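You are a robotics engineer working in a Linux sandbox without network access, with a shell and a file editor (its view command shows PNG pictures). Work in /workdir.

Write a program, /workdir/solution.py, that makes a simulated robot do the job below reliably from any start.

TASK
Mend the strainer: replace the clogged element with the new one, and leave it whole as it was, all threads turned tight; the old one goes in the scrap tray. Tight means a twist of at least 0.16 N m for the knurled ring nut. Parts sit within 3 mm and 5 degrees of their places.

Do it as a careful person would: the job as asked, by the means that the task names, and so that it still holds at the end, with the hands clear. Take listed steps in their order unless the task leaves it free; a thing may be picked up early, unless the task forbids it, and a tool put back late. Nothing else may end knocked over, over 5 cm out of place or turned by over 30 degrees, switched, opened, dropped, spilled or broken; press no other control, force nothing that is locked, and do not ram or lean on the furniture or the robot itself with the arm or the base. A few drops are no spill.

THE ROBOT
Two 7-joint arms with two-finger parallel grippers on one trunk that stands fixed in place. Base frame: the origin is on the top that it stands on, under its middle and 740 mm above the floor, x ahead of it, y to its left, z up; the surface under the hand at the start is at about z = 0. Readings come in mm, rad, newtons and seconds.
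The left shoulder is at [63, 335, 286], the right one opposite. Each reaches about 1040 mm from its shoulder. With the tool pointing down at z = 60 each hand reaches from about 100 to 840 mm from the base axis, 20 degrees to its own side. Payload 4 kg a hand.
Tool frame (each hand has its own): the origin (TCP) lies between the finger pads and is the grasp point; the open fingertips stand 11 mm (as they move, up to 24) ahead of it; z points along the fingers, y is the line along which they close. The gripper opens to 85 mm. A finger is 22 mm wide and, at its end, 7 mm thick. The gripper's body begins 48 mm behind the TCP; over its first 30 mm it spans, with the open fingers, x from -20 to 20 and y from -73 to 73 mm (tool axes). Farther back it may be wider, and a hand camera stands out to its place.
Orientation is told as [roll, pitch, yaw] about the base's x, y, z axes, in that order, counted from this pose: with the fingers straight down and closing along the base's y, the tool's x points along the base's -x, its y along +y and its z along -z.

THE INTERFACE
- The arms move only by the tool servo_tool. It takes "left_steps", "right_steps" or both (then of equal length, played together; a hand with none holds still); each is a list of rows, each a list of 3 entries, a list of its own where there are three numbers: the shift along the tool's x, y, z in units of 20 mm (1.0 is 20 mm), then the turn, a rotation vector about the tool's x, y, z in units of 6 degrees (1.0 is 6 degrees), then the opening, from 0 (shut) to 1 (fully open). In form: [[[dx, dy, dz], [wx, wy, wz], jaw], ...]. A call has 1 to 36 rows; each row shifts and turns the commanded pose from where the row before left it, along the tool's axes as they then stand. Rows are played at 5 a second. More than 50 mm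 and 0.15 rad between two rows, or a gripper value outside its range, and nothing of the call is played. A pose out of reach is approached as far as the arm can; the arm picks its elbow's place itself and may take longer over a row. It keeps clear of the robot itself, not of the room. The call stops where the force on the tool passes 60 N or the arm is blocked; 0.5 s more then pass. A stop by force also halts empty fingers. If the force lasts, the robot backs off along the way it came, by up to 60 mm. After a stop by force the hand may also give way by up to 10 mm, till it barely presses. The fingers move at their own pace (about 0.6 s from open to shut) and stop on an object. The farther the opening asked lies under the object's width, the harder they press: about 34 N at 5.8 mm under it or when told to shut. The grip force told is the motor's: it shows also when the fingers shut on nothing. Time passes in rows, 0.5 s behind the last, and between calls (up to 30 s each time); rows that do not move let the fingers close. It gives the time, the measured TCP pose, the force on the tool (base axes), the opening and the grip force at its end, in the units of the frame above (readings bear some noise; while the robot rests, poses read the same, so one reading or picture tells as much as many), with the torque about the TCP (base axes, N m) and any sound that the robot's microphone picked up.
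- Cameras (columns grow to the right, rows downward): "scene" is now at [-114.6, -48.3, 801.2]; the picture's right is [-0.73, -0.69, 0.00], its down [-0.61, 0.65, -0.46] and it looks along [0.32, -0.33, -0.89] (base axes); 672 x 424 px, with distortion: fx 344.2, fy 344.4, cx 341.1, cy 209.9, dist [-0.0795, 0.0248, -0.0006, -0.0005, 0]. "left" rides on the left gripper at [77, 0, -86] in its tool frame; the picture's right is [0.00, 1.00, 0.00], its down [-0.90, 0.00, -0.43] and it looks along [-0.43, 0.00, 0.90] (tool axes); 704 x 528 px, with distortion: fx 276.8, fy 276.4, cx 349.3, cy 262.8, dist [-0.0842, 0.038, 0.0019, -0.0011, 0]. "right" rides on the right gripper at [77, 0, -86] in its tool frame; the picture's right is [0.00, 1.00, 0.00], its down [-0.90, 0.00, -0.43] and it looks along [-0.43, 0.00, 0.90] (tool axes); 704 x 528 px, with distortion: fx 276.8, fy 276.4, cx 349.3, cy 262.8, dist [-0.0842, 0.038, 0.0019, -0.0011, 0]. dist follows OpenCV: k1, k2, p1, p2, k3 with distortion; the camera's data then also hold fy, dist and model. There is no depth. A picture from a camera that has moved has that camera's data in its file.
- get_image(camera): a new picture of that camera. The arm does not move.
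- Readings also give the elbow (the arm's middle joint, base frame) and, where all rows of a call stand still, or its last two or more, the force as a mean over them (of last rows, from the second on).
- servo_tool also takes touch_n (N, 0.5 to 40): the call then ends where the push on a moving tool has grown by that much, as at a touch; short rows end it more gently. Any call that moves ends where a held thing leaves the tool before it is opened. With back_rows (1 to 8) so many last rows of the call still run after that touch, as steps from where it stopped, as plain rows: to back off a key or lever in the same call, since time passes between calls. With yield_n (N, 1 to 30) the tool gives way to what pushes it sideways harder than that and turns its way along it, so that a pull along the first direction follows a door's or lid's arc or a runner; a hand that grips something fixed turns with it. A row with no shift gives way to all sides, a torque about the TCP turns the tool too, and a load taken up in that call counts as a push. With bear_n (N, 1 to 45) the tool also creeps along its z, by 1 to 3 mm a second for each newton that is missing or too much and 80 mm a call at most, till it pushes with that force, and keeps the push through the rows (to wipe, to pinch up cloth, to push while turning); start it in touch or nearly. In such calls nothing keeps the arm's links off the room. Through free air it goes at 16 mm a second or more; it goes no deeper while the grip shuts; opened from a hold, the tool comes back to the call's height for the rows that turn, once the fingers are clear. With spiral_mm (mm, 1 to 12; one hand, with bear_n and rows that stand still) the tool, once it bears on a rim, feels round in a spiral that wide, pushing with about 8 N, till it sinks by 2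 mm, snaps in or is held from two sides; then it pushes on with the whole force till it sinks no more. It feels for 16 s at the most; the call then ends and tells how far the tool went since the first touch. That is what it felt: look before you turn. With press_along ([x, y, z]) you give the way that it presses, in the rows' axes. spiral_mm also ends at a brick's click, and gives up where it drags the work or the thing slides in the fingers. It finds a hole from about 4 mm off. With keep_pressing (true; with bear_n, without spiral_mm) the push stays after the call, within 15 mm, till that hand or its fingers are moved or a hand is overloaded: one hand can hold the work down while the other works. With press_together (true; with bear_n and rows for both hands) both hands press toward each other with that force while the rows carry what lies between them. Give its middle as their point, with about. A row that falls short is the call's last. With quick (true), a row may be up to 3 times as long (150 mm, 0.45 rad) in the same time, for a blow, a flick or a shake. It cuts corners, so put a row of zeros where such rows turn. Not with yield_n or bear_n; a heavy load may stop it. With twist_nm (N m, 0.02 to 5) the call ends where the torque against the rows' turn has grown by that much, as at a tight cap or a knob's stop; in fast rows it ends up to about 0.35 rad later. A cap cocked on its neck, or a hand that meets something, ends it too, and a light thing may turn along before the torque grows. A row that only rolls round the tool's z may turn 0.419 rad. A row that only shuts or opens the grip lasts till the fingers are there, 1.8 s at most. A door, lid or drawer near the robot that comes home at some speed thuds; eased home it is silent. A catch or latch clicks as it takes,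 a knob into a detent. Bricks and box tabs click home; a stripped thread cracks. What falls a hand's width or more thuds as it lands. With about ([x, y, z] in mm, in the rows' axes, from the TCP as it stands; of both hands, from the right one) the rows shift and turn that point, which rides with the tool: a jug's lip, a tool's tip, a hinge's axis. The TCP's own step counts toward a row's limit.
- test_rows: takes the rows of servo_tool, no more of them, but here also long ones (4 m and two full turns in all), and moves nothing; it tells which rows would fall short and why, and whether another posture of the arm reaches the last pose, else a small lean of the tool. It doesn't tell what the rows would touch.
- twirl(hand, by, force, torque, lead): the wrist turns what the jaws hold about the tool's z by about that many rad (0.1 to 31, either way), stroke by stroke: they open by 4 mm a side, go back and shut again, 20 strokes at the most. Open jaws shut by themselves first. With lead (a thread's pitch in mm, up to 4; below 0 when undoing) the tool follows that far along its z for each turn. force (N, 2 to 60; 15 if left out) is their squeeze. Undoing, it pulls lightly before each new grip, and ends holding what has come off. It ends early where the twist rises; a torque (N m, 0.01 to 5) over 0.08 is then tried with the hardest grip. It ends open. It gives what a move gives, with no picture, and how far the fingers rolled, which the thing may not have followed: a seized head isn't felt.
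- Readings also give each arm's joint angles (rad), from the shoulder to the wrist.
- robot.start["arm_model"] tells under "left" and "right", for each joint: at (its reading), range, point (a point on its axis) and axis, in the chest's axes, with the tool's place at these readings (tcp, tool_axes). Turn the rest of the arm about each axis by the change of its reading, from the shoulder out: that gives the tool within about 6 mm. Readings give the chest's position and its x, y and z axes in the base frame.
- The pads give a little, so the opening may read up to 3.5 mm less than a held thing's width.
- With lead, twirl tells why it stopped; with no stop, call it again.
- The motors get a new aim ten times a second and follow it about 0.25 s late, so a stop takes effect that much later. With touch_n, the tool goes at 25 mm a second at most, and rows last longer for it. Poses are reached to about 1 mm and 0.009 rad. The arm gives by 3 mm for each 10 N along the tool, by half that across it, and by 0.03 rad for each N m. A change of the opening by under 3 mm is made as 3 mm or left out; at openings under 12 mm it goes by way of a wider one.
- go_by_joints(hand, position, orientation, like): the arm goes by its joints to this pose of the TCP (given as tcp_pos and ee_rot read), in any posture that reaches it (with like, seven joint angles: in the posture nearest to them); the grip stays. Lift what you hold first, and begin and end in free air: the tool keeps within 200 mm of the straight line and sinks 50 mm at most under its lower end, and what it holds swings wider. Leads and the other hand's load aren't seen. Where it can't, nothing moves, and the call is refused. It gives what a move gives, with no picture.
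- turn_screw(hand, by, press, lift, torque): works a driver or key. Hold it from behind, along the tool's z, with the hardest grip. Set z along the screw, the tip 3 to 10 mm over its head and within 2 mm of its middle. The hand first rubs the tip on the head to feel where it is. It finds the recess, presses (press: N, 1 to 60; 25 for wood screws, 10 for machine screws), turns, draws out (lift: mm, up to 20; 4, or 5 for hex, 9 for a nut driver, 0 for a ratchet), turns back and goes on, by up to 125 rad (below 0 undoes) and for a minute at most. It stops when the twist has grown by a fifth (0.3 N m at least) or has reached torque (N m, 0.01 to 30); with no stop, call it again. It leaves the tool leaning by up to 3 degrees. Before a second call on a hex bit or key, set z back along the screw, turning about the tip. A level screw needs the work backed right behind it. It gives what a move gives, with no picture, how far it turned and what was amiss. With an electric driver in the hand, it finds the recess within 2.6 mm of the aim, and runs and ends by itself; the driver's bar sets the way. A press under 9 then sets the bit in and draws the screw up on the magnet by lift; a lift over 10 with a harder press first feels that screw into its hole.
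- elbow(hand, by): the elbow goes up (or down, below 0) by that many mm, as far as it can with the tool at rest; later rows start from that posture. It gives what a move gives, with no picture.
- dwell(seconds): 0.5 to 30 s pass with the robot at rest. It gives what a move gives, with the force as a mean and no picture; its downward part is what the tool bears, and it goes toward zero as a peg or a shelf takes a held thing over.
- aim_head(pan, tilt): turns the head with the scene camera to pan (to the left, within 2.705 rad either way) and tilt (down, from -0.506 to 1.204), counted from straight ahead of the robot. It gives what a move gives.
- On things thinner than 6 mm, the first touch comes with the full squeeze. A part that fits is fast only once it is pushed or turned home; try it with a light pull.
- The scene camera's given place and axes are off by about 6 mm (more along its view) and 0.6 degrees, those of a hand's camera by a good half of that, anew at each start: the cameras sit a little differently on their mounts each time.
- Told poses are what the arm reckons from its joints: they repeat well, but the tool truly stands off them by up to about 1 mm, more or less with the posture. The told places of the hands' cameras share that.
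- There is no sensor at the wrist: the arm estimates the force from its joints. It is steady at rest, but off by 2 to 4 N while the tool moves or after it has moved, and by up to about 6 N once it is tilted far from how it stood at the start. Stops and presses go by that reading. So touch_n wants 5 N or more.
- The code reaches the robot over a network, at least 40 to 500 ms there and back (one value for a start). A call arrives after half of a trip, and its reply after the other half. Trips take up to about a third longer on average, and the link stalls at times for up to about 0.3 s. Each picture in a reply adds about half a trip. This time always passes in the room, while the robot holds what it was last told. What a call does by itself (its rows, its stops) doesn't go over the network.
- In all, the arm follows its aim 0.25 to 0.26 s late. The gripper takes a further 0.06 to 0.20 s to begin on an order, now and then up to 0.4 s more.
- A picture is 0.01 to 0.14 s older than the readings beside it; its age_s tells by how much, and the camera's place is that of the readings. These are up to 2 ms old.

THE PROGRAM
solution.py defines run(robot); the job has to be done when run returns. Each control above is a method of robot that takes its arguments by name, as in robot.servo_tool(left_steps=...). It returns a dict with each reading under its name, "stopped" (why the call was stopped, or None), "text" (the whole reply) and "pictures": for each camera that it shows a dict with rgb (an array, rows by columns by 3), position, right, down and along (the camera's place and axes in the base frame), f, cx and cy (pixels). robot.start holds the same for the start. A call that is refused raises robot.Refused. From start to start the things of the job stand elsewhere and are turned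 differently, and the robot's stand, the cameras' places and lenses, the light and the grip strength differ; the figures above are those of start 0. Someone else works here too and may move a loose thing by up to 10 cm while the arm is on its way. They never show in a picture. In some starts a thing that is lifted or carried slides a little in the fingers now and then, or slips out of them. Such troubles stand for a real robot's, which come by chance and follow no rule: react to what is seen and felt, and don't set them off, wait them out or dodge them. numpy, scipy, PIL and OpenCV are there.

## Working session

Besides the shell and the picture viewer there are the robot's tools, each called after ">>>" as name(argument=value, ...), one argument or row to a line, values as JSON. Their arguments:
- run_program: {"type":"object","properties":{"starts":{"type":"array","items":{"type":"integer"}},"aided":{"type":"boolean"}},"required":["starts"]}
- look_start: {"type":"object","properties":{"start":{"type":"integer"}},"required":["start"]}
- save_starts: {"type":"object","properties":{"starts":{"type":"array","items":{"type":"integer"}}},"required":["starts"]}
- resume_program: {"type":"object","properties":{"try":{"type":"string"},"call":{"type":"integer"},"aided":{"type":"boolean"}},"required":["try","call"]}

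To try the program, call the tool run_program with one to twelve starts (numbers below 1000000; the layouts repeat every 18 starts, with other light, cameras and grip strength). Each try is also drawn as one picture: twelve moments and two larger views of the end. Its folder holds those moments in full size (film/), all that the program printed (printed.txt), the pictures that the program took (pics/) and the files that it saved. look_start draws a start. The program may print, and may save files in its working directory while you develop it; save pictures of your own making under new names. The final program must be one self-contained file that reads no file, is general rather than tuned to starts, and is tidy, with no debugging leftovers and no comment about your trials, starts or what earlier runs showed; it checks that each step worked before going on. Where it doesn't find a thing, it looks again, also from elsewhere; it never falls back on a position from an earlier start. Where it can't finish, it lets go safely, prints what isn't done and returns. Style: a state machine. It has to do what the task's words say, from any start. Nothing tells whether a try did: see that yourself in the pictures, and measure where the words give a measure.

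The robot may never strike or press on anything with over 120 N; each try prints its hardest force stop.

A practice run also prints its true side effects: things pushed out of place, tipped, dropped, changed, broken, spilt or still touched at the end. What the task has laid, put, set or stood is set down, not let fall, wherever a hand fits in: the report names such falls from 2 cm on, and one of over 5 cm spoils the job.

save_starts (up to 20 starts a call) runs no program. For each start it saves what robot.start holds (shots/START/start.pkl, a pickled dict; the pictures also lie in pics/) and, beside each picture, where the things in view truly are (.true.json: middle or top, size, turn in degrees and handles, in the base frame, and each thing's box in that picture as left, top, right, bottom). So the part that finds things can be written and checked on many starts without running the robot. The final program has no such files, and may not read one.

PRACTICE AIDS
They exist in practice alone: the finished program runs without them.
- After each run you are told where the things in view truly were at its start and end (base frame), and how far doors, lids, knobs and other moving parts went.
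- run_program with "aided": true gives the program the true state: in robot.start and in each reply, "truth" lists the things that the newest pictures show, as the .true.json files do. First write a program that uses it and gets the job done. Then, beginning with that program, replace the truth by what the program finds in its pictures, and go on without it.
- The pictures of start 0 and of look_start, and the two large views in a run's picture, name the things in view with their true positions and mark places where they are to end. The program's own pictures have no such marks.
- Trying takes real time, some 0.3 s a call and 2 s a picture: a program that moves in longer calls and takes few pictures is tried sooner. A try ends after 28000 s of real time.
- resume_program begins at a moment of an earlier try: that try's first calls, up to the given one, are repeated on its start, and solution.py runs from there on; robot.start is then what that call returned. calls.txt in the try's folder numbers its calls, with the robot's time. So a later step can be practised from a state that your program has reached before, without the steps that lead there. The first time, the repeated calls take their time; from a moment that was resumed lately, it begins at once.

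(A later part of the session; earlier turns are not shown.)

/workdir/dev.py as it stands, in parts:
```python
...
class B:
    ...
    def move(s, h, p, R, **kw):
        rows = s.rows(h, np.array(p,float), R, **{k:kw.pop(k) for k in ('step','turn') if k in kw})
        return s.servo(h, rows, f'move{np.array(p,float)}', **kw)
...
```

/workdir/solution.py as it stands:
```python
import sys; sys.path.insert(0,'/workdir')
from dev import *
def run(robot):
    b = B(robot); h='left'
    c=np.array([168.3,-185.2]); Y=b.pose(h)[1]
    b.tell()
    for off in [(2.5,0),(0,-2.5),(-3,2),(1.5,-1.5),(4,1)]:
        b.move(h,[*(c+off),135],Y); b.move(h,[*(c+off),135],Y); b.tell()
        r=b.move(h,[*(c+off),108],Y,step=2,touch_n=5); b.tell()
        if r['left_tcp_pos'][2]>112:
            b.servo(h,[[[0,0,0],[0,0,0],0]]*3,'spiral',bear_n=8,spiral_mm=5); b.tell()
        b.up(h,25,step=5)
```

View /workdir/my/a.png

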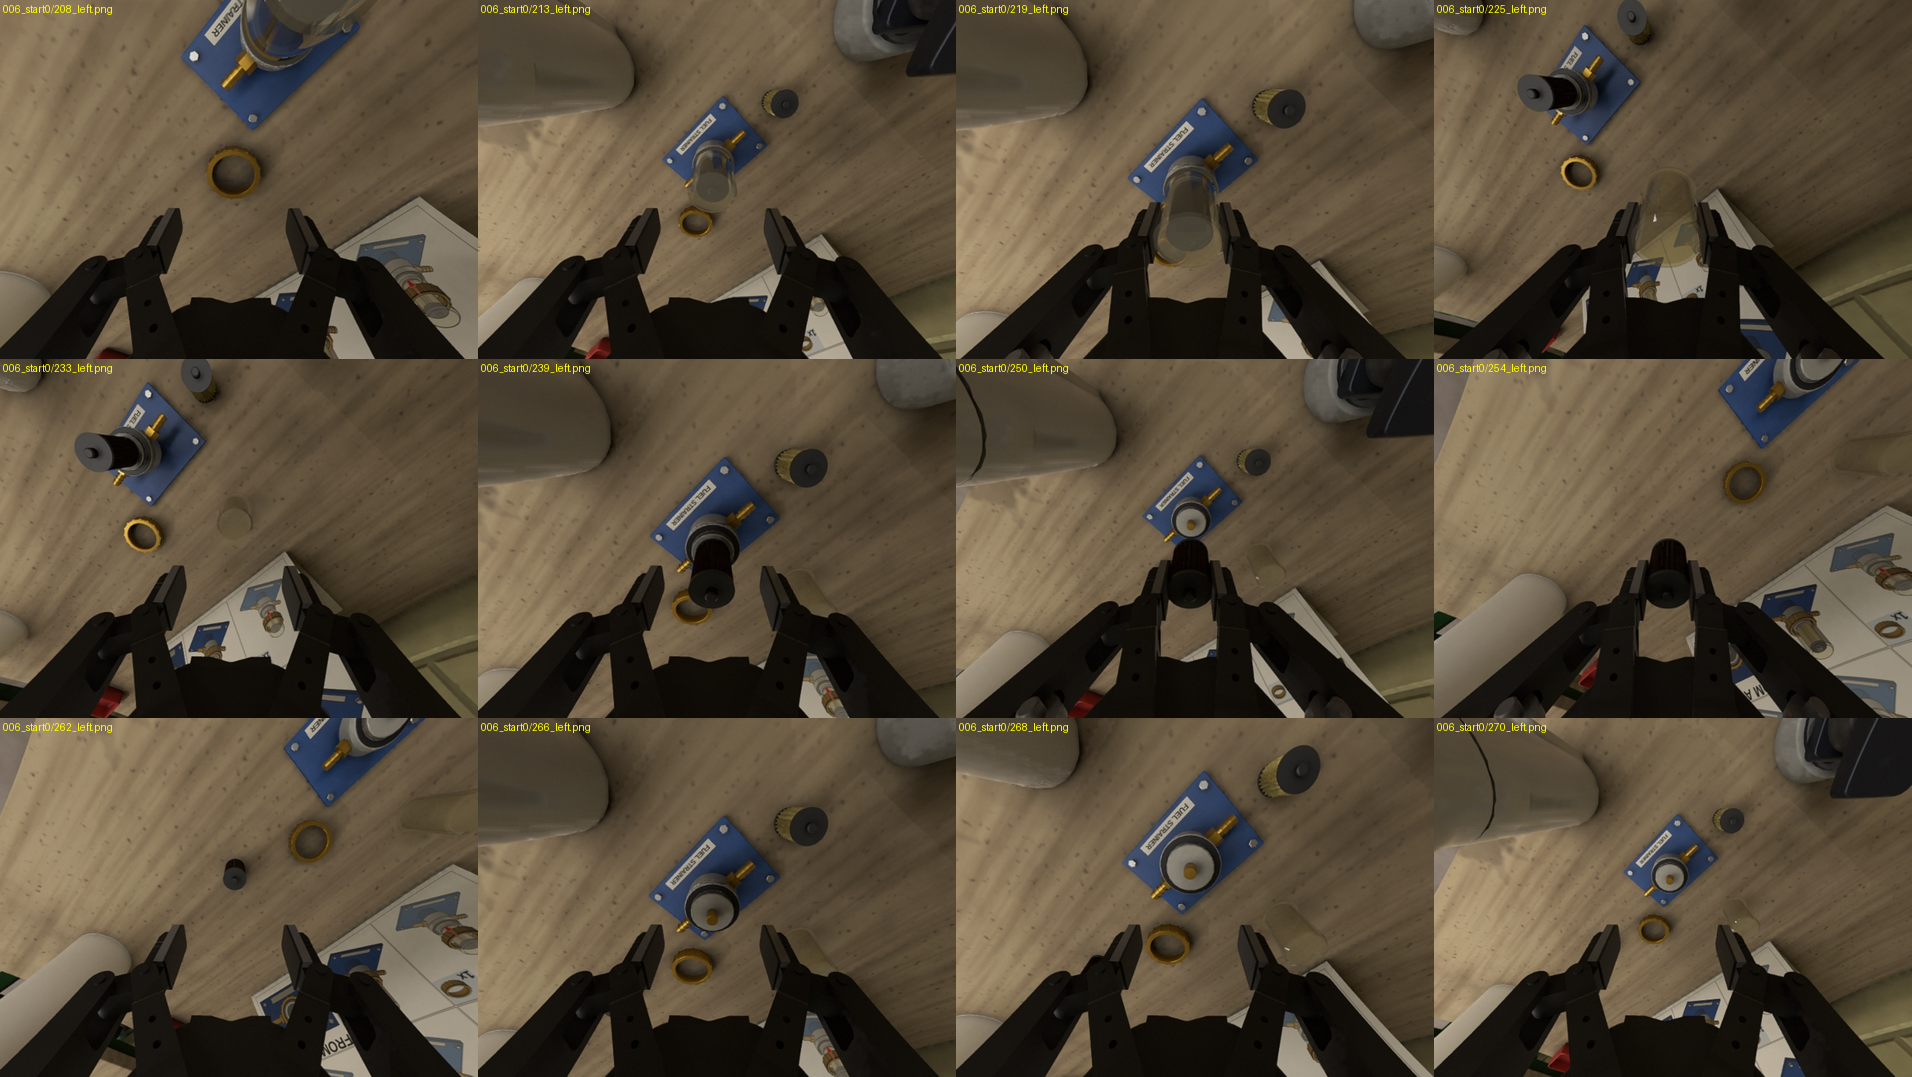

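```bash
mkdir -p /workdir/src && cd /workdir/src && cat > a_head.py <<'EOF'
"""Mend the fuel strainer: swap its element, close it tight, and scrap the old element.

The left arm works on the strainer. The right arm fetches what the left cannot reach and
takes the old element to the scrap tray. Lengths are in mm and angles in rad. A pose is
[x, y, z, yaw, pitch]: the hand turned about the upright, then leaned about its jaws' line.
"""

import enum
import itertools
import math
from collections import Counter, namedtuple

import cv2
import numpy as np
from scipy.optimize import least_squares
from scipy.spatial.transform import Rotation

# The things of the job. "seat" is the height of a part's foot on the strainer, "grip" the
# height of the TCP over that foot, and "hang" how far the ring nut hangs below the dome.
Part = namedtuple("Part", "label width radius height grip seat hang")
NEW = Part("new element", 30, 15, 54, 45, 63, 0)
OLD = Part("clogged element", 30, 15, 54, 48, 63, 0)
DOME = Part("dome", 44, 29, 64, 51, 57, 8)
RING_WIDTH, RING_GRIP_Z = 58, 78.5
BODY_RADIUS, SPIGOT_TOP = 32, 75
PLATE = (60.0, 44.0, 4.0)           # half length, half width, height
TRAY = (70.0, 50.0, 30.0)
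TRAY_FLOOR = 4
LEAFLET = (210.0, 96.0, 265.0)
LEAFLET_LEAN = math.radians(30)
ROLL_RADIUS, ROLL_HEIGHT = 56, 230

# The robot.
SHOULDER_Z, UPPER_ARM, FOREARM, HAND_LENGTH = 286, 421, 314, 310
CAMERA_MOUNT = np.array([77.0, 0.0, -86.0])
OPEN = 70                           # jaw opening on the way to a part
REST = {"left": (330, -0.75, 420), "right": (560, -1.5, 390)}   # radius, bearing, height


class Setback(Exception):
    """A step did not work; it may be tried again."""


class Slipped(Setback):
    """The hand has lost what it held."""


def heading(angle):
    return np.stack([np.cos(angle), np.sin(angle)], -1)


def to_local(points, place):
    """Coordinates of points along and across a thing that stands at place = (x, y, yaw)."""
    dx, dy = points[..., 0] - place[0], points[..., 1] - place[1]
    c, s = math.cos(place[2]), math.sin(place[2])
    return c * dx + s * dy, c * dy - s * dx


def to_base(points, places):
    """Points (K, 3) of a thing, in the base frame, for each of its places (..., 3)."""
    places = np.asarray(places, float)[..., None, :]
    c, s = np.cos(places[..., 2]), np.sin(places[..., 2])
    x, y, z = np.asarray(points, float).T
    return np.stack([places[..., 0] + c * x - s * y, places[..., 1] + s * x + c * y, z + 0 * c], -1)


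def grid(*axes):
    return np.stack(np.meshgrid(*axes, indexing="ij"), -1).reshape(-1, len(axes))
EOF
cat > c_motion.py <<'EOF'


# ------------------------------------------------------------------ keeping clear

def beyond(a, b):
    """Distance from a solid, given the signed distances along two directions at right angles."""
    return np.hypot(np.maximum(a, 0), np.maximum(b, 0)) + np.minimum(np.maximum(a, b), 0)


class Bench:
    """What stands on the bench, as far as it has been seen."""

    def __init__(self):
        self.posts = {"mast": (0, 0, 60, 900), "mast bracket": (50, 0, 45, 900)}  # x, y, radius, top
        self.leaflet = self.tray = self.wall = None                               # x, y, yaw

    def distance(self, points):
        x, y, z = np.moveaxis(points, -1, 0)
        gaps = [beyond(np.hypot(x - px, y - py) - radius, z - top)
                for px, py, radius, top in self.posts.values()]
        if self.leaflet is not None:
            along, back = to_local(points, self.leaflet)
            face = z * math.sin(LEAFLET_LEAN) - (back + LEAFLET[1]) * math.cos(LEAFLET_LEAN)
            section = np.max([face, abs(back) - LEAFLET[1], back - LEAFLET[1] + z / 8, z - LEAFLET[2]], 0)
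            gaps.append(beyond(abs(along) - LEAFLET[0], section))
        if self.tray is not None:
            along, across = to_local(points, self.tray)
            gaps.append(beyond(abs(beyond(abs(along) - TRAY[0], abs(across) - TRAY[1])) - 3, z - TRAY[2]))
        if self.wall is not None:
            gaps.append(-to_local(points, self.wall)[1])
        return np.min(gaps, 0)


def tool_axes(poses):
    """The tool's axes, as columns, at poses (..., 5)."""
    c, s = np.cos(poses[..., 3]), np.sin(poses[..., 3])
    cp, sp = np.cos(poses[..., 4]), np.sin(poses[..., 4])
    return np.stack([np.stack([-c * cp, -s * cp, sp], -1), np.stack([-s, c, 0 * c], -1),
                     np.stack([-c * sp, -s * sp, -cp], -1)], -1)


def raised(pose, by):
    return pose + np.array([0, 0, by, 0, 0])


def hand_spheres(opening):
    """Spheres (x, y, z, radius) that cover the hand, in the tool frame; the fingertips come first."""
    half = opening / 2
    finger = [(0, half + 3, 12, 10), (0, half + 8, -12, 14), (0, half + 13, -38, 18), (0, 46, -66, 24)]
    fingers = [(x, side * y, z, r) for x, y, z, r in finger for side in (-1, 1)]
    trunk = [(0, 0, -85, 40), (0, 0, -130, 44), (0, 0, -175, 46), (0, 0, -220, 46), (0, 0, -265, 48),
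             (0, 0, -310, 52), (83, 0, -97, 32), (45, 25, -185, 28), (45, -25, -185, 28)]
    return np.array(fingers + trunk, float)


# ------------------------------------------------------------------ moving

class Arm:
    """One arm: its readings, its room to move, and its moves."""

    TWISTS = np.linspace(0.25, 6.03, 25)    # yaws, from the hand's bearing, that the wrist can take

    def __init__(self, robot, side, bench):
        self.robot, self.side, self.bench = robot, side, bench
        self.base = np.add(robot.start["arm_model"][side]["point"][0][:2], robot.start["chest position"][:2])
        bench.posts[side + " column"] = (*self.base, 50, 345)
        self.read(robot.start)
        self.aim = self.position, self.axes         # the pose that the robot was last told
        self.opening = min(self.width, 85)
        self.load = np.zeros((0, 4))                # spheres of the held part
        self.held = None
        yaw = math.atan2(-self.axes[0, 1], self.axes[1, 1])
        bearing = self.polar(np.array([*self.position, 0, 0]))[1]
        self.pose = np.array([*self.position, bearing + (yaw - bearing) % math.tau, math.asin(self.axes[2, 0])])

    def read(self, reply):
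        reading = lambda name: np.array(reply[f"{self.side}_{name}"], float)
        self.position, self.force, self.torque = reading("tcp_pos"), reading("wrist_force"), reading("ft_torque")
        self.axes = Rotation.from_euler("xyz", reading("ee_rot")).as_matrix() * [-1, 1, -1]
        self.width = float(reading("grip_width"))

    # Poses counted round the arm's own column: radius, bearing, height, twist, pitch.

    def polar(self, poses):
        x, y, z, yaw, pitch = np.moveaxis(poses, -1, 0)
        bearing = np.arctan2(y - self.base[1], x - self.base[0])
        return np.stack([np.hypot(x - self.base[0], y - self.base[1]), bearing, z, yaw - bearing, pitch], -1)

    def unpolar(self, poses):
        radius, bearing, z, twist, pitch = np.moveaxis(poses, -1, 0)
        return np.stack([self.base[0] + radius * np.cos(bearing), self.base[1] + radius * np.sin(bearing),
                         z, twist + bearing, pitch], -1)

    def poses_at(self, points, pitches, twists=TWISTS):
        """Every pose at these points with these pitches, as (points, pitches, twists, 5)."""
        points = np.reshape(points, (-1, 1, 1, 3))
        poses = np.zeros((len(points), len(pitches), len(twists), 5))
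        poses[..., :3], poses[..., 4] = points, np.reshape(pitches, (-1, 1))
        poses[..., 3] = self.polar(poses)[..., 1] + twists
        return poses

    def room(self, poses, opening=None):
        """The room that hand, load and forearm have at each pose; below 0 if blocked or out of reach."""
        spheres = np.vstack([self.load, hand_spheres(opening or max(self.opening, self.width))])
        axes = tool_axes(poses)
        centres = poses[..., None, :3] + spheres[:, :3] @ np.swapaxes(axes, -1, -2)
        hand = (self.bench.distance(centres) - spheres[:, 3]).min(-1)
        top = (centres[..., 2] - spheres[:, 3])[..., len(self.load) + 4:].min(-1)

        wrist = poses[..., :3] - HAND_LENGTH * axes[..., 2]
        outward = wrist[..., :2] - self.base
        out, up = np.linalg.norm(outward, axis=-1), wrist[..., 2] - SHOULDER_Z
        span = np.hypot(out, up)
        bend = np.arccos(np.clip((span ** 2 + FOREARM ** 2 - UPPER_ARM ** 2) / (2 * span * FOREARM), -1, 1))
        slope = np.arctan2(up, out) - bend
        forearm = np.concatenate([outward * (np.cos(slope) / out)[..., None], np.sin(slope)[..., None]], -1)
        sleeve = self.bench.distance(wrist[..., None, :] - forearm[..., None, :] * [[80], [160]]).min(-1) - 48
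        wrist_bend = np.arccos(np.clip((forearm * axes[..., 2]).sum(-1), -1, 1))
        reach = np.min([span - 250, 724 - span, out - 150, 100 * (2.0 - wrist_bend)], 0)
        return np.min([hand, top, sleeve, 2 * reach], 0)

    def rows(self, poses):
        position, axes = self.aim
        rows = []
        for pose in poses:
            turn = Rotation.from_matrix(axes.T @ tool_axes(pose)).as_rotvec() / math.radians(6)
            rows.append([(axes.T @ (pose[:3] - position) / 20).tolist(), turn.tolist(), self.opening / 85])
            position, axes = pose[:3], tool_axes(pose)
        return rows

    def can(self, poses):
        """Whether the robot says that it would follow these poses."""
        reply = self.robot.test_rows(**{self.side + "_steps": self.rows(poses)})
        return "every row is in reach" in reply["text"]

    def play(self, poses, **options):
        """Go through the poses, one a row. Returns why the arm stopped early, or None."""
        for first in range(0, len(poses), 36):
            part = np.array(poses[first:first + 36])
            reply = self.robot.servo_tool(**{self.side + "_steps": self.rows(part)}, **options)
            self.read(reply)
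            stopped = reply["stopped"]
            self.pose = self.reached(part) if stopped else part[-1]
            self.aim = self.pose[:3], tool_axes(self.pose)
            if "bear_n" in options or "measured" in (stopped or ""):
                self.aim = self.position, self.axes
                self.pose = np.array([*self.position, *self.pose[3:]])
            if self.held and self.width < self.held.width - 8:
                raise Slipped(f"the {self.held.label} has left the {self.side} hand")
            if stopped:
                return stopped
        return None

    def reached(self, poses):
        """The pose on the way through these poses that the readings fit best."""
        way = np.linspace(np.vstack([self.pose, poses[:-1]]), poses, 40).reshape(-1, 5)
        misfit = (np.linalg.norm(way[:, :3] - self.position, axis=1)
                  + 100 * np.linalg.norm(tool_axes(way) - self.axes, axis=(1, 2)))
        return way[misfit.argmin()]

    def trim(self):
        """In free air the readings tell where the robot aims: draw the reckoned aim toward them."""
        position, axes = self.aim
        shift = self.position - position
        turn = Rotation.from_matrix(axes.T @ self.axes).as_rotvec()
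        share = lambda off, play: max(0.25, 1 - play / max(np.linalg.norm(off), 1e-9))
        self.aim = (position + share(shift, 1.5) * shift,
                    axes @ Rotation.from_rotvec(share(turn, 0.012) * turn).as_matrix())

    def line(self, goal, step=15, **options):
        """A straight move."""
        gap = goal - self.pose
        count = math.ceil(max(np.linalg.norm(gap[:3]) / step, np.linalg.norm(gap[3:]) / 0.12, 1))
        return self.play(np.linspace(self.pose, goal, count + 1)[1:], **options)

    def roll(self, yaw, step=0.24, **options):
        """Turn the upright hand on the spot."""
        if not np.allclose(self.aim[0], self.pose[:3]) or not np.allclose(self.aim[1], tool_axes(self.pose)):
            self.play([self.pose])
        count = math.ceil(max(abs(yaw - self.pose[3]) / step, 1))
        return self.play(np.linspace(self.pose, [*self.pose[:3], yaw, 0], count + 1)[1:], **options)

    def jaws(self, opening):
        if opening > self.width:
            self.held, self.load = None, np.zeros((0, 4))
        self.opening = opening
        self.read(self.robot.servo_tool(**{self.side + "_steps": [[[0, 0, 0], [0, 0, 0], opening / 85]]}))
        return self.width

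    def touch(self, goal):
        """Creep toward the goal. True once something has been met twice at the same place."""
        met = None
        for _ in range(5):
            if not self.line(goal, step=2.5, touch_n=6):
                return False
            if met is not None and np.linalg.norm(self.position - met) < 1.5:
                break
            met = self.position
        return True

    def routes(self, goal):
        """Clear ways to the goal, best first, each as its start, two waypoints and end in polar form."""
        start, end = self.polar(self.pose), self.polar(goal)
        least = min(8, *(self.room(np.array([self.pose, goal])) - 2))
        scale = np.array([1, 1 / max(start[0], end[0]), 1, 1 / 600, 1 / 900])

        def judge(ways):
            ways[:, 1:3, 2] = np.maximum(ways[:, 1:3, 2], min(start[2], end[2]))
            ways[:, 1:3, 3] = np.clip(ways[:, 1:3, 3], min(start[3], end[3], 0.3), max(start[3], end[3], 6.0))
            poses = self.unpolar(np.concatenate(np.linspace(ways[:, :-1], ways[:, 1:], 16).transpose(2, 1, 0, 3), 1))
            steps = np.linalg.norm(np.diff(poses, axis=1) * [1, 1, 1, 60, 300], axis=-1)
            room = self.room(poses[:, 1:])
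            return (steps * (1 + (np.maximum(30 - room, 0) / 8) ** 2)).sum(1) + 1e6 * (room.min(1) < least)

        ways = [np.linspace(start, end, 4)]
        for height in np.arange(min(start[2], end[2]), 440, 30):
            way = np.array([start, start, end, end])
            way[1:3, 2] = np.maximum(way[1:3, 2], height)
            ways.append(way)
        ways = np.array(ways)
        costs = judge(ways)
        random = np.random.default_rng(0)
        for spread in (150, 150, 100, 60, 30):
            if costs.argmin() == 0 and self.room(self.unpolar(np.linspace(start, end, 40))).min() > min(least + 20, 25):
                break
            more = ways[np.argsort(costs)[:4]].repeat(20, 0)
            more[:, 1:3] += spread * scale * random.normal(size=(len(more), 2, 5)) * random.random((len(more), 1, 1))
            costs, ways = np.concatenate([costs, judge(more)]), np.concatenate([ways, more])
        clear = [ways[i] for i in np.argsort(costs) if costs[i] < 1e6]
        return clear[:1] + clear[len(clear) // 4::len(clear) // 4 + 1]

    def travel(self, goal, then=()):
        """Go to the goal by a clear way, provided that the poses in then can follow. False if none is found."""
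        if not any(self.can([*self.unpolar(np.linspace(self.polar(self.pose), self.polar(via), 9))[1:], goal, *then])
                   for via in (goal, raised(goal, 120))):
            return False
        for way in self.routes(goal):
            coarse = self.unpolar(np.concatenate([np.linspace(a, b, 10)[1:] for a, b in zip(way, way[1:])]))
            if not self.can([*coarse, *then]):
                continue
            fine = np.concatenate([way[:1]] + [np.linspace(a, b, 50)[1:] for a, b in zip(way, way[1:])])
            gaps = np.diff(self.unpolar(fine), axis=0)
            pace = np.maximum(np.linalg.norm(gaps[:, :3], axis=1) / (20 if self.held else 35),
                              np.linalg.norm(gaps[:, 3:], axis=1) / 0.12)
            clock = np.concatenate([[0], np.cumsum(pace + 1e-9)])
            ticks = np.linspace(0, clock[-1], math.ceil(clock[-1]) + 1)[1:]
            stopped = self.play(self.unpolar(np.stack([np.interp(ticks, clock, c) for c in fine.T], -1)))
            if stopped:
                raise Setback(f"the {self.side} arm was stopped on its way: {stopped}")
            self.trim()
            return True
        return False

    def approaches(self, poses, rise, opening=None):
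        """Rank poses for work. Returns the poses, the poses to come from, and their merit (-inf if blocked)."""
        poses = np.stack([poses, poses])
        overs = raised(poses, rise)
        overs[1, ..., :3] = poses[1, ..., :3] - rise / np.cos(poses[1, ..., 4:]) * tool_axes(poses[1])[..., 2]
        room = self.room(np.linspace(poses, overs, 3), opening).min(0)
        merit = np.minimum(room, 25) - 25 * abs(poses[..., 4])
        return poses, overs, np.where(room > 2, merit, -np.inf)

    def approach(self, poses, rise, penalty=0):
        """Travel to a place over the best of these poses. Returns that pose, or None."""
        poses, overs, merit = self.approaches(poses, rise)
        merit = merit - penalty - abs(self.polar(poses)[..., 3] - self.polar(self.pose)[3])
        poses, overs, merit = poses.reshape(-1, 5), overs.reshape(-1, 5), merit.ravel()
        for _ in range(14):
            best = merit.argmax()
            if merit[best] == -np.inf:
                break
            if self.travel(overs[best], then=[poses[best]]):
                return poses[best]
            alike = np.linalg.norm((overs - overs[best]) / [25, 25, 25, 0.3, 0.1], axis=1) < 1
            merit = np.where(alike, -np.inf, merit)
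        return None

    def rest(self):
        """Take the hand out of the other arm's way."""
        twist = np.clip(self.polar(self.pose)[3], 0.5, 5.8)
        goal = self.unpolar(np.array([*REST[self.side], twist, 0]))
        if np.linalg.norm(goal[:3] - self.pose[:3]) > 5 and not self.travel(goal):
            raise Setback(f"the {self.side} arm finds no way to its rest")

    def sweep(self, point):
        """The widest range of yaw, up to half a turn, through which the upright hand can roll at this point."""
        poses = self.poses_at(point, [0], np.arange(-0.45, 6.75, 0.15))[0, 0]
        room, twists = self.room(poses), self.polar(poses)[:, 3]
        spans = [(low, high) for low, high in itertools.combinations(range(len(poses)), 2)
                 if 4 <= high - low <= 22 and room[low:high + 1].min() > 3]
        strain = lambda low, high: max(0, 0.4 - twists[low]) + max(0, twists[high] - 5.9)
        spans.sort(key=lambda s: s[0] - s[1] + 4 * strain(*s) - min(room[s[0]:s[1] + 1].min(), 20) / 4)
        refused = []
        for low, high in spans:
            if any(low <= a + 1 and b - 1 <= high for a, b in refused):
                continue
            swing = np.linspace(poses[low], poses[high], 7)
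            over = np.linspace(self.pose, [*self.pose[:3], *swing[3, 3:]], 4)[1:]
            if self.can([*over, *swing[3:], *swing[-2::-1], *swing[1:4]]):
                return poses[low + 1, 3] - 0.08, poses[high - 1, 3] + 0.08
            refused.append((low, high))
        raise Setback("the hand has no room to roll over the strainer")
EOF
```

```text
(no output)
```

```bash
cd /workdir/src && python - <<'EOF'
s=open('c_motion.py').read()
i=s.index("    def sweep(self, point):")
s=s[:i]+'''    def sweep(self, point):
        """The widest range of yaw, up to half a turn, through which the upright hand can roll at this point."""
        poses = self.poses_at(point, [0], np.arange(-0.45, 6.75, 0.15))[0, 0]
        over = lambda pose: list(np.linspace(self.pose, [*self.pose[:3], *pose[3:]], 4)[1:])
        twists = self.polar(poses)[:, 3]
        worth = np.minimum(self.room(poses), 20) - 15 * np.maximum(abs(twists - math.pi) - 2.75, 0)
        worth[self.room(poses) < 3] = -np.inf
        spans = [(low, high) for low, high in itertools.combinations(range(len(poses)), 2) if 4 <= high - low <= 22]
        for _ in range(30):
            low, high = max(spans, key=lambda s: s[1] - s[0] + worth[s[0]:s[1] + 1].min() / 4)
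            if worth[low:high + 1].min() == -np.inf:
                break
            swing = np.linspace(poses[low], poses[high], 7)
            if self.can([*over(swing[3]), *swing[3:], *swing[-2::-1], *swing[1:4]]):
                return poses[low, 3] + 0.07, poses[high, 3] - 0.07
            ends = [end for end in (low, high) if not self.can([*over(swing[3]), swing[3], poses[end]])]
            worth[ends or [low, high]] = -np.inf
        raise Setback("the hand has no room to roll over the strainer")
'''
s=s.replace('''    def distance(self, points):
''','''    @contextlib.contextmanager
    def without(self, name):
        """Leave out the thing that the hand is to work on."""
        post = self.posts.pop(name, None)
        try:
            yield
        finally:
            if post is not None:
                self.posts[name] = post

    def distance(self, points):
''')
s=s.replace('''    def approach(self, poses, rise, penalty=0):
        """Travel to a place over the best of these poses. Returns that pose, or None."""
        poses, overs, merit = self.approaches(poses, rise)
''','''    def approach(self, poses, rise, target=None, penalty=0):
        """Travel to a place over the best of these poses at the target. Returns that pose, or None."""
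        with self.bench.without(target):
            poses, overs, merit = self.approaches(poses, rise)
''')
s=s.replace('''        if not any(self.can([*self.unpolar(np.linspace(self.polar(self.pose), self.polar(via), 9))[1:], goal, *then])
                   for via in (goal, raised(goal, 120))):
            return False
''','')
open('c_motion.py','w').write(s)
s=open('a_head.py').read()
s=s.replace("import enum\n","import contextlib\nimport enum\n")
open('a_head.py','w').write(s)
EOF
cat > b_sight.py <<'EOF'


# ------------------------------------------------------------------ seeing

class View:
    """A picture with its camera."""

    def __init__(self, picture):
        self.rgb = np.asarray(picture["rgb"])
        self.position = np.array(picture["position"], float)
        self.axes = Rotation.from_matrix([picture["right"], picture["down"], picture["along"]]).as_matrix()
EOF
cat > d_job.py <<'EOF'


# ------------------------------------------------------------------ the job

class State(enum.Enum):
    SURVEY = "look over the bench"
    LOCATE = "locate the strainer"
    UNSCREW = "undo the ring nut"
    LIFT_DOME = "take off the dome and the ring nut"
    PULL_OLD = "take out the clogged element"
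    FETCH_NEW = "bring the new element within reach"
    FIT_NEW = "fit the new element"
    FIT_DOME = "put back the dome and the ring nut"
    TIGHTEN = "tighten the ring nut"
    SCRAP_OLD = "put the clogged element in the scrap tray"
    CLEAR = "take the hands away"
    DONE = "done"


class Job:
    PITCHES = np.radians([0, 10, -10, 20, -20, 30, -30])
    RISE = 65

    def __init__(self, robot):
        self.robot, self.bench = robot, Bench()
        self.left, self.right = Arm(robot, "left", self.bench), Arm(robot, "right", self.bench)
        self.plate = None               # x, y, yaw of the strainer's base plate
        self.places = {}                # where the loose parts were last seen
        self.undone = 0.0               # how far the ring nut had to be turned

    def run(self):
        state, visits = State.SURVEY, Counter()
        while state is not State.DONE:
            visits[state] += 1
            if visits[state] > 6:
                return self.give_up(state)
            try:
                state = getattr(self, state.name.lower())()
            except (Setback, self.robot.Refused) as trouble:
                print(f"Setback while trying to {state.value}: {trouble}")
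                self.recover()
        print("The strainer is mended.")

    def recover(self):
        for arm in (self.left, self.right):
            if arm.held and arm.width < arm.held.width - 8:
                self.note(arm.held, None)
                arm.jaws(OPEN)
            if arm.pose[2] < 190:
                arm.line(raised(arm.pose, 190 - arm.pose[2]), touch_n=25)

    def give_up(self, state):
        print("Not done:", state.value)

    # Keeping track.

    def note(self, part, place):
        """Record where a loose part stands, or (None) that this is not known."""
        if place is None:
            self.places.pop(part, None)
            self.bench.posts.pop(part.label, None)
        else:
            self.places[part] = np.array(place[:2])
            self.bench.posts[part.label] = (*place[:2], part.radius, part.height)

    def note_strainer(self, top):
        self.bench.posts["strainer"] = (*self.plate[:2], BODY_RADIUS, top)
        self.bench.posts["barbs"] = (*self.plate[:2], 56, 42)
        self.bench.posts["plate"] = (*self.plate[:2], 70, 8)

    def use(self, arm):
        (self.right if arm is self.left else self.left).rest()

    # Handling parts.

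    def grasp(self, arm, part, pose):
        """From over the pose, go down and grip the part."""
        over = arm.pose
        if arm.line(pose, step=5, touch_n=12):
            arm.line(over)
            raise Setback(f"the fingers met something on their way to the {part.label}")
        if abs(arm.jaws(0) - part.width) > 4:
            arm.jaws(OPEN)
            arm.line(over)
            raise Setback(f"the fingers have not got the {part.label}")
        arm.held = part
        depths = np.linspace(part.grip + part.hang - part.radius, 0, 3)
        arm.load = np.array([[*(tool_axes(pose).T @ [0, 0, -depth]), part.radius + 2] for depth in depths])
        self.note(part, None)
        return over

    def pick(self, arm, part, pitches):
        """Pick a part off the bench. False if this arm cannot get at it."""
        pose = None
        for _ in range(8):
            if pose is None:
                place = self.find(part)
                self.use(arm)
                arm.jaws(OPEN)
                pose = arm.approach(arm.poses_at([*place, part.grip], pitches), self.RISE, part.label)
                if pose is None:
                    return False
            self.note(part, self.see_part(part, self.look(arm.side)))
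            shift = np.array([*(self.places.get(part, np.inf) - pose[:2]), 0, 0, 0])
            if np.linalg.norm(shift) < 2.5:
                arm.line(self.grasp(arm, part, pose + shift), step=8)
                return True
            if np.linalg.norm(shift) < 15:
                pose = pose + shift
                arm.line(arm.pose + shift)
                arm.trim()
            else:
                pose = None
        raise Setback(f"the {part.label} is not where it was seen")

    def set_down(self, arm, pose):
        """From over the pose, stand the held part down and let go."""
        part, over = arm.held, arm.pose
        at = lambda height: pose + (over - pose) * height / (over[2] - pose[2])
        arm.line(at(part.hang + 25), step=8, touch_n=12)
        if not arm.touch(at(-8)) or arm.position[2] > pose[2] + 25:
            arm.line(over)
            raise Setback(f"the {part.label} did not come to stand")
        self.note(part, arm.position)
        arm.jaws(part.width + 24)
        arm.line(over, step=10)

    def park(self, arm, taker, pitches):
        """Stand the held part on a free spot from which the taker can pick it at each of these pitches."""
        part = arm.held
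        spots = self.plate[:2] + grid(*[np.arange(-360, 361, 20)] * 2)
        spots = np.column_stack([spots, np.full(len(spots), part.grip)])
        free = self.bench.distance(spots * [1, 1, 0] + [0, 0, 5]) - part.radius
        spots, free = spots[free > 35], free[free > 35]
        bare = self.is_bare(spots, part.radius + 15)
        spots, free = spots[bare], free[bare]
        load, arm.load = arm.load, np.zeros((0, 4))
        merit = taker.approaches(taker.poses_at(spots, pitches, Arm.TWISTS[::2]), self.RISE, OPEN)[2]
        arm.load = load
        cost = np.linalg.norm(spots[:, :2] - self.plate[:2], axis=1) / 12 - np.minimum(free, 70) / 5
        cost -= np.sort(merit.max(0), -1)[..., -2:].mean(-1).min(1)
        best = np.argsort(cost)[:60]
        poses = arm.poses_at(spots[best], [arm.pose[4]])
        pose = arm.approach(poses, self.RISE, penalty=cost[best, None, None])
        if pose is None:
            raise Setback(f"there is no free spot for the {part.label}")
        self.set_down(arm, pose)

    def over_strainer(self, height, rise):
        """Bring the upright left hand over the strainer. Returns the pose at that height."""
        self.use(self.left)
        pose = self.left.approach(self.left.poses_at([*self.plate[:2], height], [0]), rise, "strainer")
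        if pose is None:
            raise Setback("the left hand finds no way to the strainer")
        self.left.line(self.left.pose)
        self.left.trim()
        return pose

    def feel_top(self):
        """The height of whatever is topmost on the strainer, felt with the shut fingertips."""
        arm, tips = self.left, 23.5
        over = arm.pose
        arm.jaws(0)
        arm.touch(np.array([*self.plate[:2], SPIGOT_TOP + 25 + tips, *over[3:]]))
        top = arm.position[2] - tips
        arm.line(over)
        arm.jaws(OPEN)
        return top

    def mount(self, part, rim):
        """Seat the held part on the strainer, past a rim that stands so much higher than its seat."""
        arm = self.left
        pose = self.over_strainer(part.seat + part.grip, self.bench.posts["strainer"][3] - part.seat + part.hang + 22)
        arm.touch(raised(pose, -5)) if part is NEW else None
        if part is DOME:
            arm.line(raised(pose, 30), step=5, touch_n=8)
            arm.touch(raised(pose, -5))
        if arm.position[2] > pose[2] + 2.5 and not arm.play([arm.pose] * 3, bear_n=8, spiral_mm=4):
            raise Setback(f"the {part.label} did not find its seat")
        arm.jaws(OPEN)
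        self.note_strainer(part.seat + part.height)
        arm.line(np.array([*pose[:2], part.seat + part.height + 45, *pose[3:]]), step=10)
        top = self.feel_top()
        if abs(top - part.seat - part.height) > 2.5:
            raise Setback(f"the {part.label} stands {top - part.seat - part.height:.1f} mm off its seat")

    def at_ring(self):
        """Put the open fingers round the ring nut. Returns the pose there and the range of yaw for strokes."""
        arm = self.left
        arm.jaws(OPEN)
        pose = self.over_strainer(RING_GRIP_Z, 80)
        with self.bench.without("strainer"):
            low, high = arm.sweep(pose[:3])
        pose[3] = np.clip(pose[3], low + 0.3, high - 0.3)
        arm.roll(pose[3])
        arm.trim()
        if arm.line(pose, step=5, touch_n=12):
            raise Setback("the fingers met something on their way to the ring nut")
        arm.trim()
        return pose, low, high

    def grip_ring(self, yaw, opening):
        if self.left.roll(yaw):
            raise Setback("the open hand was stopped as it rolled")
        self.left.trim()
        if abs(self.left.jaws(opening) - RING_WIDTH) > 3:
            self.left.jaws(OPEN)
            raise Setback("the fingers have not got the ring nut")

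    # The states.

    def survey(self):
        views = [self.view(name, self.robot.start) for name in self.robot.start["pictures"]]
        self.see_bench(views)
        self.left.rest()
        self.right.rest()
        self.see_bench(views + [self.look("scene")])
        self.note_strainer(DOME.seat + DOME.height)
        self.find(NEW)
        return State.LOCATE

    def locate(self):
        arm, views, yaws = self.left, [], []
        self.use(arm)
        for _ in range(4):
            poses = arm.poses_at([*self.plate[:2], 160], [0])
            novelty = np.min([abs(np.sin((poses[..., 3] - yaw) / 2)) for yaw in yaws], 0) if yaws else 0
            if arm.approach(poses, 10, penalty=-30 * novelty) is None:
                raise Setback("the left hand finds no way to the strainer")
            yaws.append(arm.pose[3])
            views.append(self.look("left"))
            self.calibrate(arm, views)
            self.note_strainer(DOME.seat + DOME.height)
        return State.UNSCREW

    def unscrew(self):
        arm = self.left
        pose, low, high = self.at_ring()
        turned = 0
        while turned < 12 * math.tau:
            self.grip_ring(low, 0)
            arm.roll(high)
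            turned += arm.pose[3] - low
            before = arm.position[2]
            arm.line(raised(arm.pose, 4))
            free = arm.position[2] - before > 2.5 and arm.force[2] > -4
            arm.line(raised(arm.pose, -4))
            arm.jaws(OPEN)
            if free:
                self.undone += turned
                arm.roll((low + high) / 2)
                arm.line(raised(arm.pose, 80))
                return State.LIFT_DOME
        raise Setback("the ring nut does not come free")

    def lift_dome(self):
        arm = self.left
        if not arm.held:
            arm.jaws(OPEN)
            pose = self.over_strainer(DOME.seat + DOME.grip, 55)
            self.grasp(arm, DOME, pose)
            if arm.line(raised(pose, 15), step=3, touch_n=15):
                arm.line(pose)
                arm.jaws(OPEN)
                arm.line(raised(pose, 55))
                return State.UNSCREW
            self.note_strainer(OLD.seat + OLD.height)
            arm.line(raised(pose, 85), step=8)
        self.park(arm, arm, [0])
        return State.PULL_OLD

    def pull_old(self):
        arm = self.left
        if not arm.held:
            arm.jaws(OPEN)
            pose = self.over_strainer(OLD.seat + OLD.grip, 55)
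            self.grasp(arm, OLD, pose)
            self.note_strainer(SPIGOT_TOP)
            arm.line(raised(pose, 40), step=5)
        self.park(arm, self.right, [0, 0.35])
        return State.FIT_NEW

    def fetch_new(self):
        arms = [arm for arm in (self.left, self.right) if arm.held]
        if not arms:
            place = [*self.find(NEW), NEW.grip]
            with self.bench.without(NEW.label):
                merit = lambda arm: arm.approaches(arm.poses_at(place, self.PITCHES), self.RISE, OPEN)[2].max()
                arms = sorted((self.left, self.right), key=merit, reverse=True)
        for arm in arms:
            if arm.held or self.pick(arm, NEW, self.PITCHES):
                self.park(arm, self.left, [0])
                return State.FIT_NEW
        raise Setback("neither hand can get at the new element")

    def fit_new(self):
        if not self.left.held and not self.pick(self.left, NEW, [0]):
            return State.FETCH_NEW
        self.mount(NEW, 12)
        return State.FIT_DOME

    def fit_dome(self):
        if not self.left.held and not self.pick(self.left, DOME, [0]):
            raise Setback("the left hand cannot get at the dome")
        self.mount(DOME, 6)
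        return State.TIGHTEN

    def tighten(self):
        arm = self.left
        pose, low, high = self.at_ring()
        turned, firm = 0, False
        while turned < self.undone + 4 * math.tau:
            self.grip_ring(high, 0 if firm else RING_WIDTH - 2.5)
            arm.line(raised(arm.pose, -1.5))
            slack = arm.torque[2]
            stopped = arm.roll(max(low, high - 0.6), 0.03, twist_nm=0.35) if firm else arm.roll(low, 0.2, twist_nm=0.25)
            stroke, twist = high - arm.pose[3], arm.torque[2]
            turned += stroke
            arm.jaws(OPEN)
            arm.line(np.array([*pose[:3], *arm.pose[3:]]))
            if firm and stopped:
                arm.roll((low + high) / 2)
                arm.line(raised(arm.pose, 80))
                return State.SCRAP_OLD
            firm = bool(stopped)
        raise Setback("the ring nut does not come tight")

    def scrap_old(self):
        arm = self.right
        self.use(arm)
        if not arm.held:
            self.find_tray()
            pitch = self.over_tray(self.PITCHES)[4]
            if not self.pick(arm, OLD, [pitch]):
                raise Setback("the right hand cannot get at the clogged element")
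        self.set_down(arm, self.over_tray([arm.pose[4]]))
        return State.CLEAR

    def over_tray(self, pitches):
        """Bring the right hand over the tray. Returns the pose at which to set the element down."""
        arm = self.right
        for _ in range(4):
            tray = self.bench.tray
            spots = grid(np.linspace(-36, 36, 5), np.linspace(-16, 16, 3), [TRAY_FLOOR + OLD.grip])
            off_middle = np.linalg.norm(spots[:, :2], axis=1)[:, None, None] / 8
            pose = arm.approach(arm.poses_at(to_base(spots, tray), pitches), self.RISE, penalty=off_middle)
            if pose is None:
                raise Setback("the right hand finds no way to the scrap tray")
            self.see_tray(self.look("right"))
            if np.linalg.norm(self.bench.tray[:2] - tray[:2]) < 8:
                return pose
        raise Setback("the scrap tray is not where it was seen")

    def clear(self):
        self.right.rest()
        self.left.rest()
        return State.DONE


def run(robot):
    Job(robot).run()
EOF
cat > z_aid.py <<'EOF'


# ---- development only: truth in place of sight, and a log
import json, pickle, time
np.set_printoptions(precision=1, suppress=True, linewidth=170)
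NAMES = {NEW: 'new element', OLD: 'clogged element', DOME: 'knurled ring nut'}
class Log:
    def __init__(s, robot):
        s.r = robot; s.start = robot.start; s.Refused = robot.Refused; s.n = 0; s.clock = 0; s.truth = {}; s.last = robot.start; s.f = open('log.txt', 'w'); s.views = []
        for t in robot.start.get('truth', []): s.truth[t['name']] = t
    def say(s, *a):
        print(f'#{s.n} [{s.clock:.0f}]', *a, file=s.f, flush=True)
    def __getattr__(s, name):
        def call(**kw):
            s.n += 1
            try: r = getattr(s.r, name)(**kw)
            except s.Refused as e:
                s.say(name, 'REFUSED', e); raise
            s.clock = r.get('clock', s.clock)
            for t in r.get('truth', []): s.truth[t['name']] = t
            tr = '; '.join(f"{t['name'][:3]} {np.array(t['centre'])} y{t['yaw']:.0f} t{t['tilt']}" for t in r.get('truth', []) if t['name'][:3] in ('new', 'cle', 'knu', 'clo'))
            if name == 'servo_tool':
                s.last = r
                h = 'left' if 'left_steps' in kw else 'right'; rows = kw[h + '_steps']
                o = {k: v for k, v in kw.items() if 'steps' not in k}
                s.say(h[0].upper(), len(rows), o or '', r[h + '_tcp_pos'], r[h + '_ee_rot'], 'F', r[h + '_wrist_force'], 'Tz', r[h + '_ft_torque'][2], 'w', r[h + '_grip_width'], 'g', r[h + '_grasp_force'], 'q3', r[h + '_joint angles'][2], 'STOP ' + r['stopped'][:110] if r['stopped'] else '', [l for l in r['text'].split('\n') if 'sound' in l.lower() or 'heard' in l.lower() or 'since' in l] or '', '|', tr)
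            elif name == 'test_rows':
                if 'every row is in reach' not in r['text']: s.say('test', r['text'][:200].replace('\n', ' '))
            elif name == 'get_image':
                s.say('pic', kw['camera'], '|', tr)
                s.views.append(dict(n=s.n, camera=kw['camera'], truth=r.get('truth'), known=dict(s.truth), state={k: v for k, v in s.last.items() if k not in ('pictures', 'truth', 'text')}))
                pickle.dump(s.views, open('views.pkl', 'wb'))
            else: s.say(name, kw)
            return r
        return call
class Aided(Job):
    def view(self, camera, reply):
        v = View(reply['pictures'][camera]); v.truth = {t['name']: t for t in reply['truth']}; return v
    def look(self, camera):
        return self.view(camera, self.robot.get_image(camera=camera))
    def see_bench(self, views):
        T = self.robot.truth; pl = lambda t: np.array([*(t.get('centre') or t['top'])[:2], math.radians(t['yaw'])])
        self.plate = pl(T['knurled ring nut']); self.bench.leaflet = pl(T['strainer leaflet'])
        self.bench.posts['roll'] = (*(self.plate[:2] + [340, -396]), 56, 230)
        self.bench.wall = np.array([*(self.plate[:2] + 547 / 2 ** .5), -math.pi / 4])
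    def see_part(self, part, view):
        t = view.truth.get(NAMES[part])
        if t and t['tilt'] > 20: self.robot.say('LYING', t); raise SystemExit
        return t and t['centre']
    def see_tray(self, view):
        t = view.truth.get('scrap')
        if t: self.bench.tray = np.array([*t['top'][:2], math.radians(t['yaw'])])
    def find(self, part):
        if part not in self.places: self.note(part, self.see_part(part, self.look('scene')))
        if part not in self.places:
            self.use(self.right)
            for pose in ([330, -400, 330, 3.3, 0], [330, -250, 330, 3.3, 0]):
                self.right.travel(np.array(pose, float)); self.note(part, self.see_part(part, self.look('right')))
                if part in self.places: break
        if part not in self.places: raise Setback('not found')
        return self.places[part]
    def find_tray(self):
        self.right.travel(np.array([300, -330, 330, 3.14, 0.])); self.look('right')
        self.right.travel(np.array([620, -400, 350, 1.3, 0.]))
        self.see_tray(self.look('right'))
    def is_bare(self, spots, radius):
        along, back = to_local(spots, self.plate)
        return (back > -246 + radius) & (along < 665 - radius)
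    def calibrate(self, arm, views): pass
    def recover(self):
        self.robot.say('RECOVER'); self.look('scene'); Job.recover(self); self.look('left'); self.look('right')
for _s in State:
    def _wrap(f, name):
        def g(self):
            t = time.process_time(); self.robot.say('=====', name)
            try: return f(self)
            except Exception as e: self.robot.say('!!!!!', repr(e)); raise
            finally: self.robot.say('----- cpu', round(time.process_time() - t, 1))
        return g
    if _s is not State.DONE: setattr(Job, _s.name.lower(), _wrap(getattr(Job, _s.name.lower()), _s.name))
def run(robot):
    try: Aided(Log(robot)).run()
    except SystemExit: print('lying part')
EOF
cat > ../build.sh <<'EOF'
#!/bin/bash
cd /workdir/src; cat a_head.py b_sight.py c_motion.py d_job.py $1 > ../solution.py; cd ..; python -c "import solution" && wc -l solution.py
EOF
chmod +x ../build.sh; ../build.sh z_aid.py
```

```text
834 solution.py
```

>>> run_program(
  starts=[0],
  aided=true,
)

```text
start 0: the program ran to its end; ended at 572 s after 331 calls; force stops 0; side effects: none; picture: runs/014_start0/film.png
truly, at the start (base frame, mm): new element middle [99.0, -108.0, 27.0], turned -149.0 degrees; clear strainer dome middle [168.0, -185.0, 89.0], turned -45.0 degrees; knurled ring nut middle [168.0, -185.0, 57.0], turned -45.0 degrees; clogged element middle [168.0, -185.0, 90.0], turned -45.0 degrees; scrap top [771.0, -465.0, 4.0], turned 50.0 degrees; strainer leaflet middle [536.0, -70.0, 133.0], turned -45.0 degrees; shop paper roll middle [508.0, -581.0, 115.0], turned 49.0 degrees
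truly, at the end (base frame, mm): new element middle [169.0, -185.0, 90.0], turned -143.0 degrees; clear strainer dome middle [168.0, -185.0, 89.0], turned -46.0 degrees; knurled ring nut middle [168.0, -185.0, 57.0], turned -28.0 degrees; clogged element middle [772.0, -464.0, 31.0], turned -85.0 degrees; scrap top [771.0, -465.0, 4.0], turned 50.0 degrees; strainer leaflet middle [536.0, -70.0, 133.0], turned -45.0 degrees
The strainer is mended.
```

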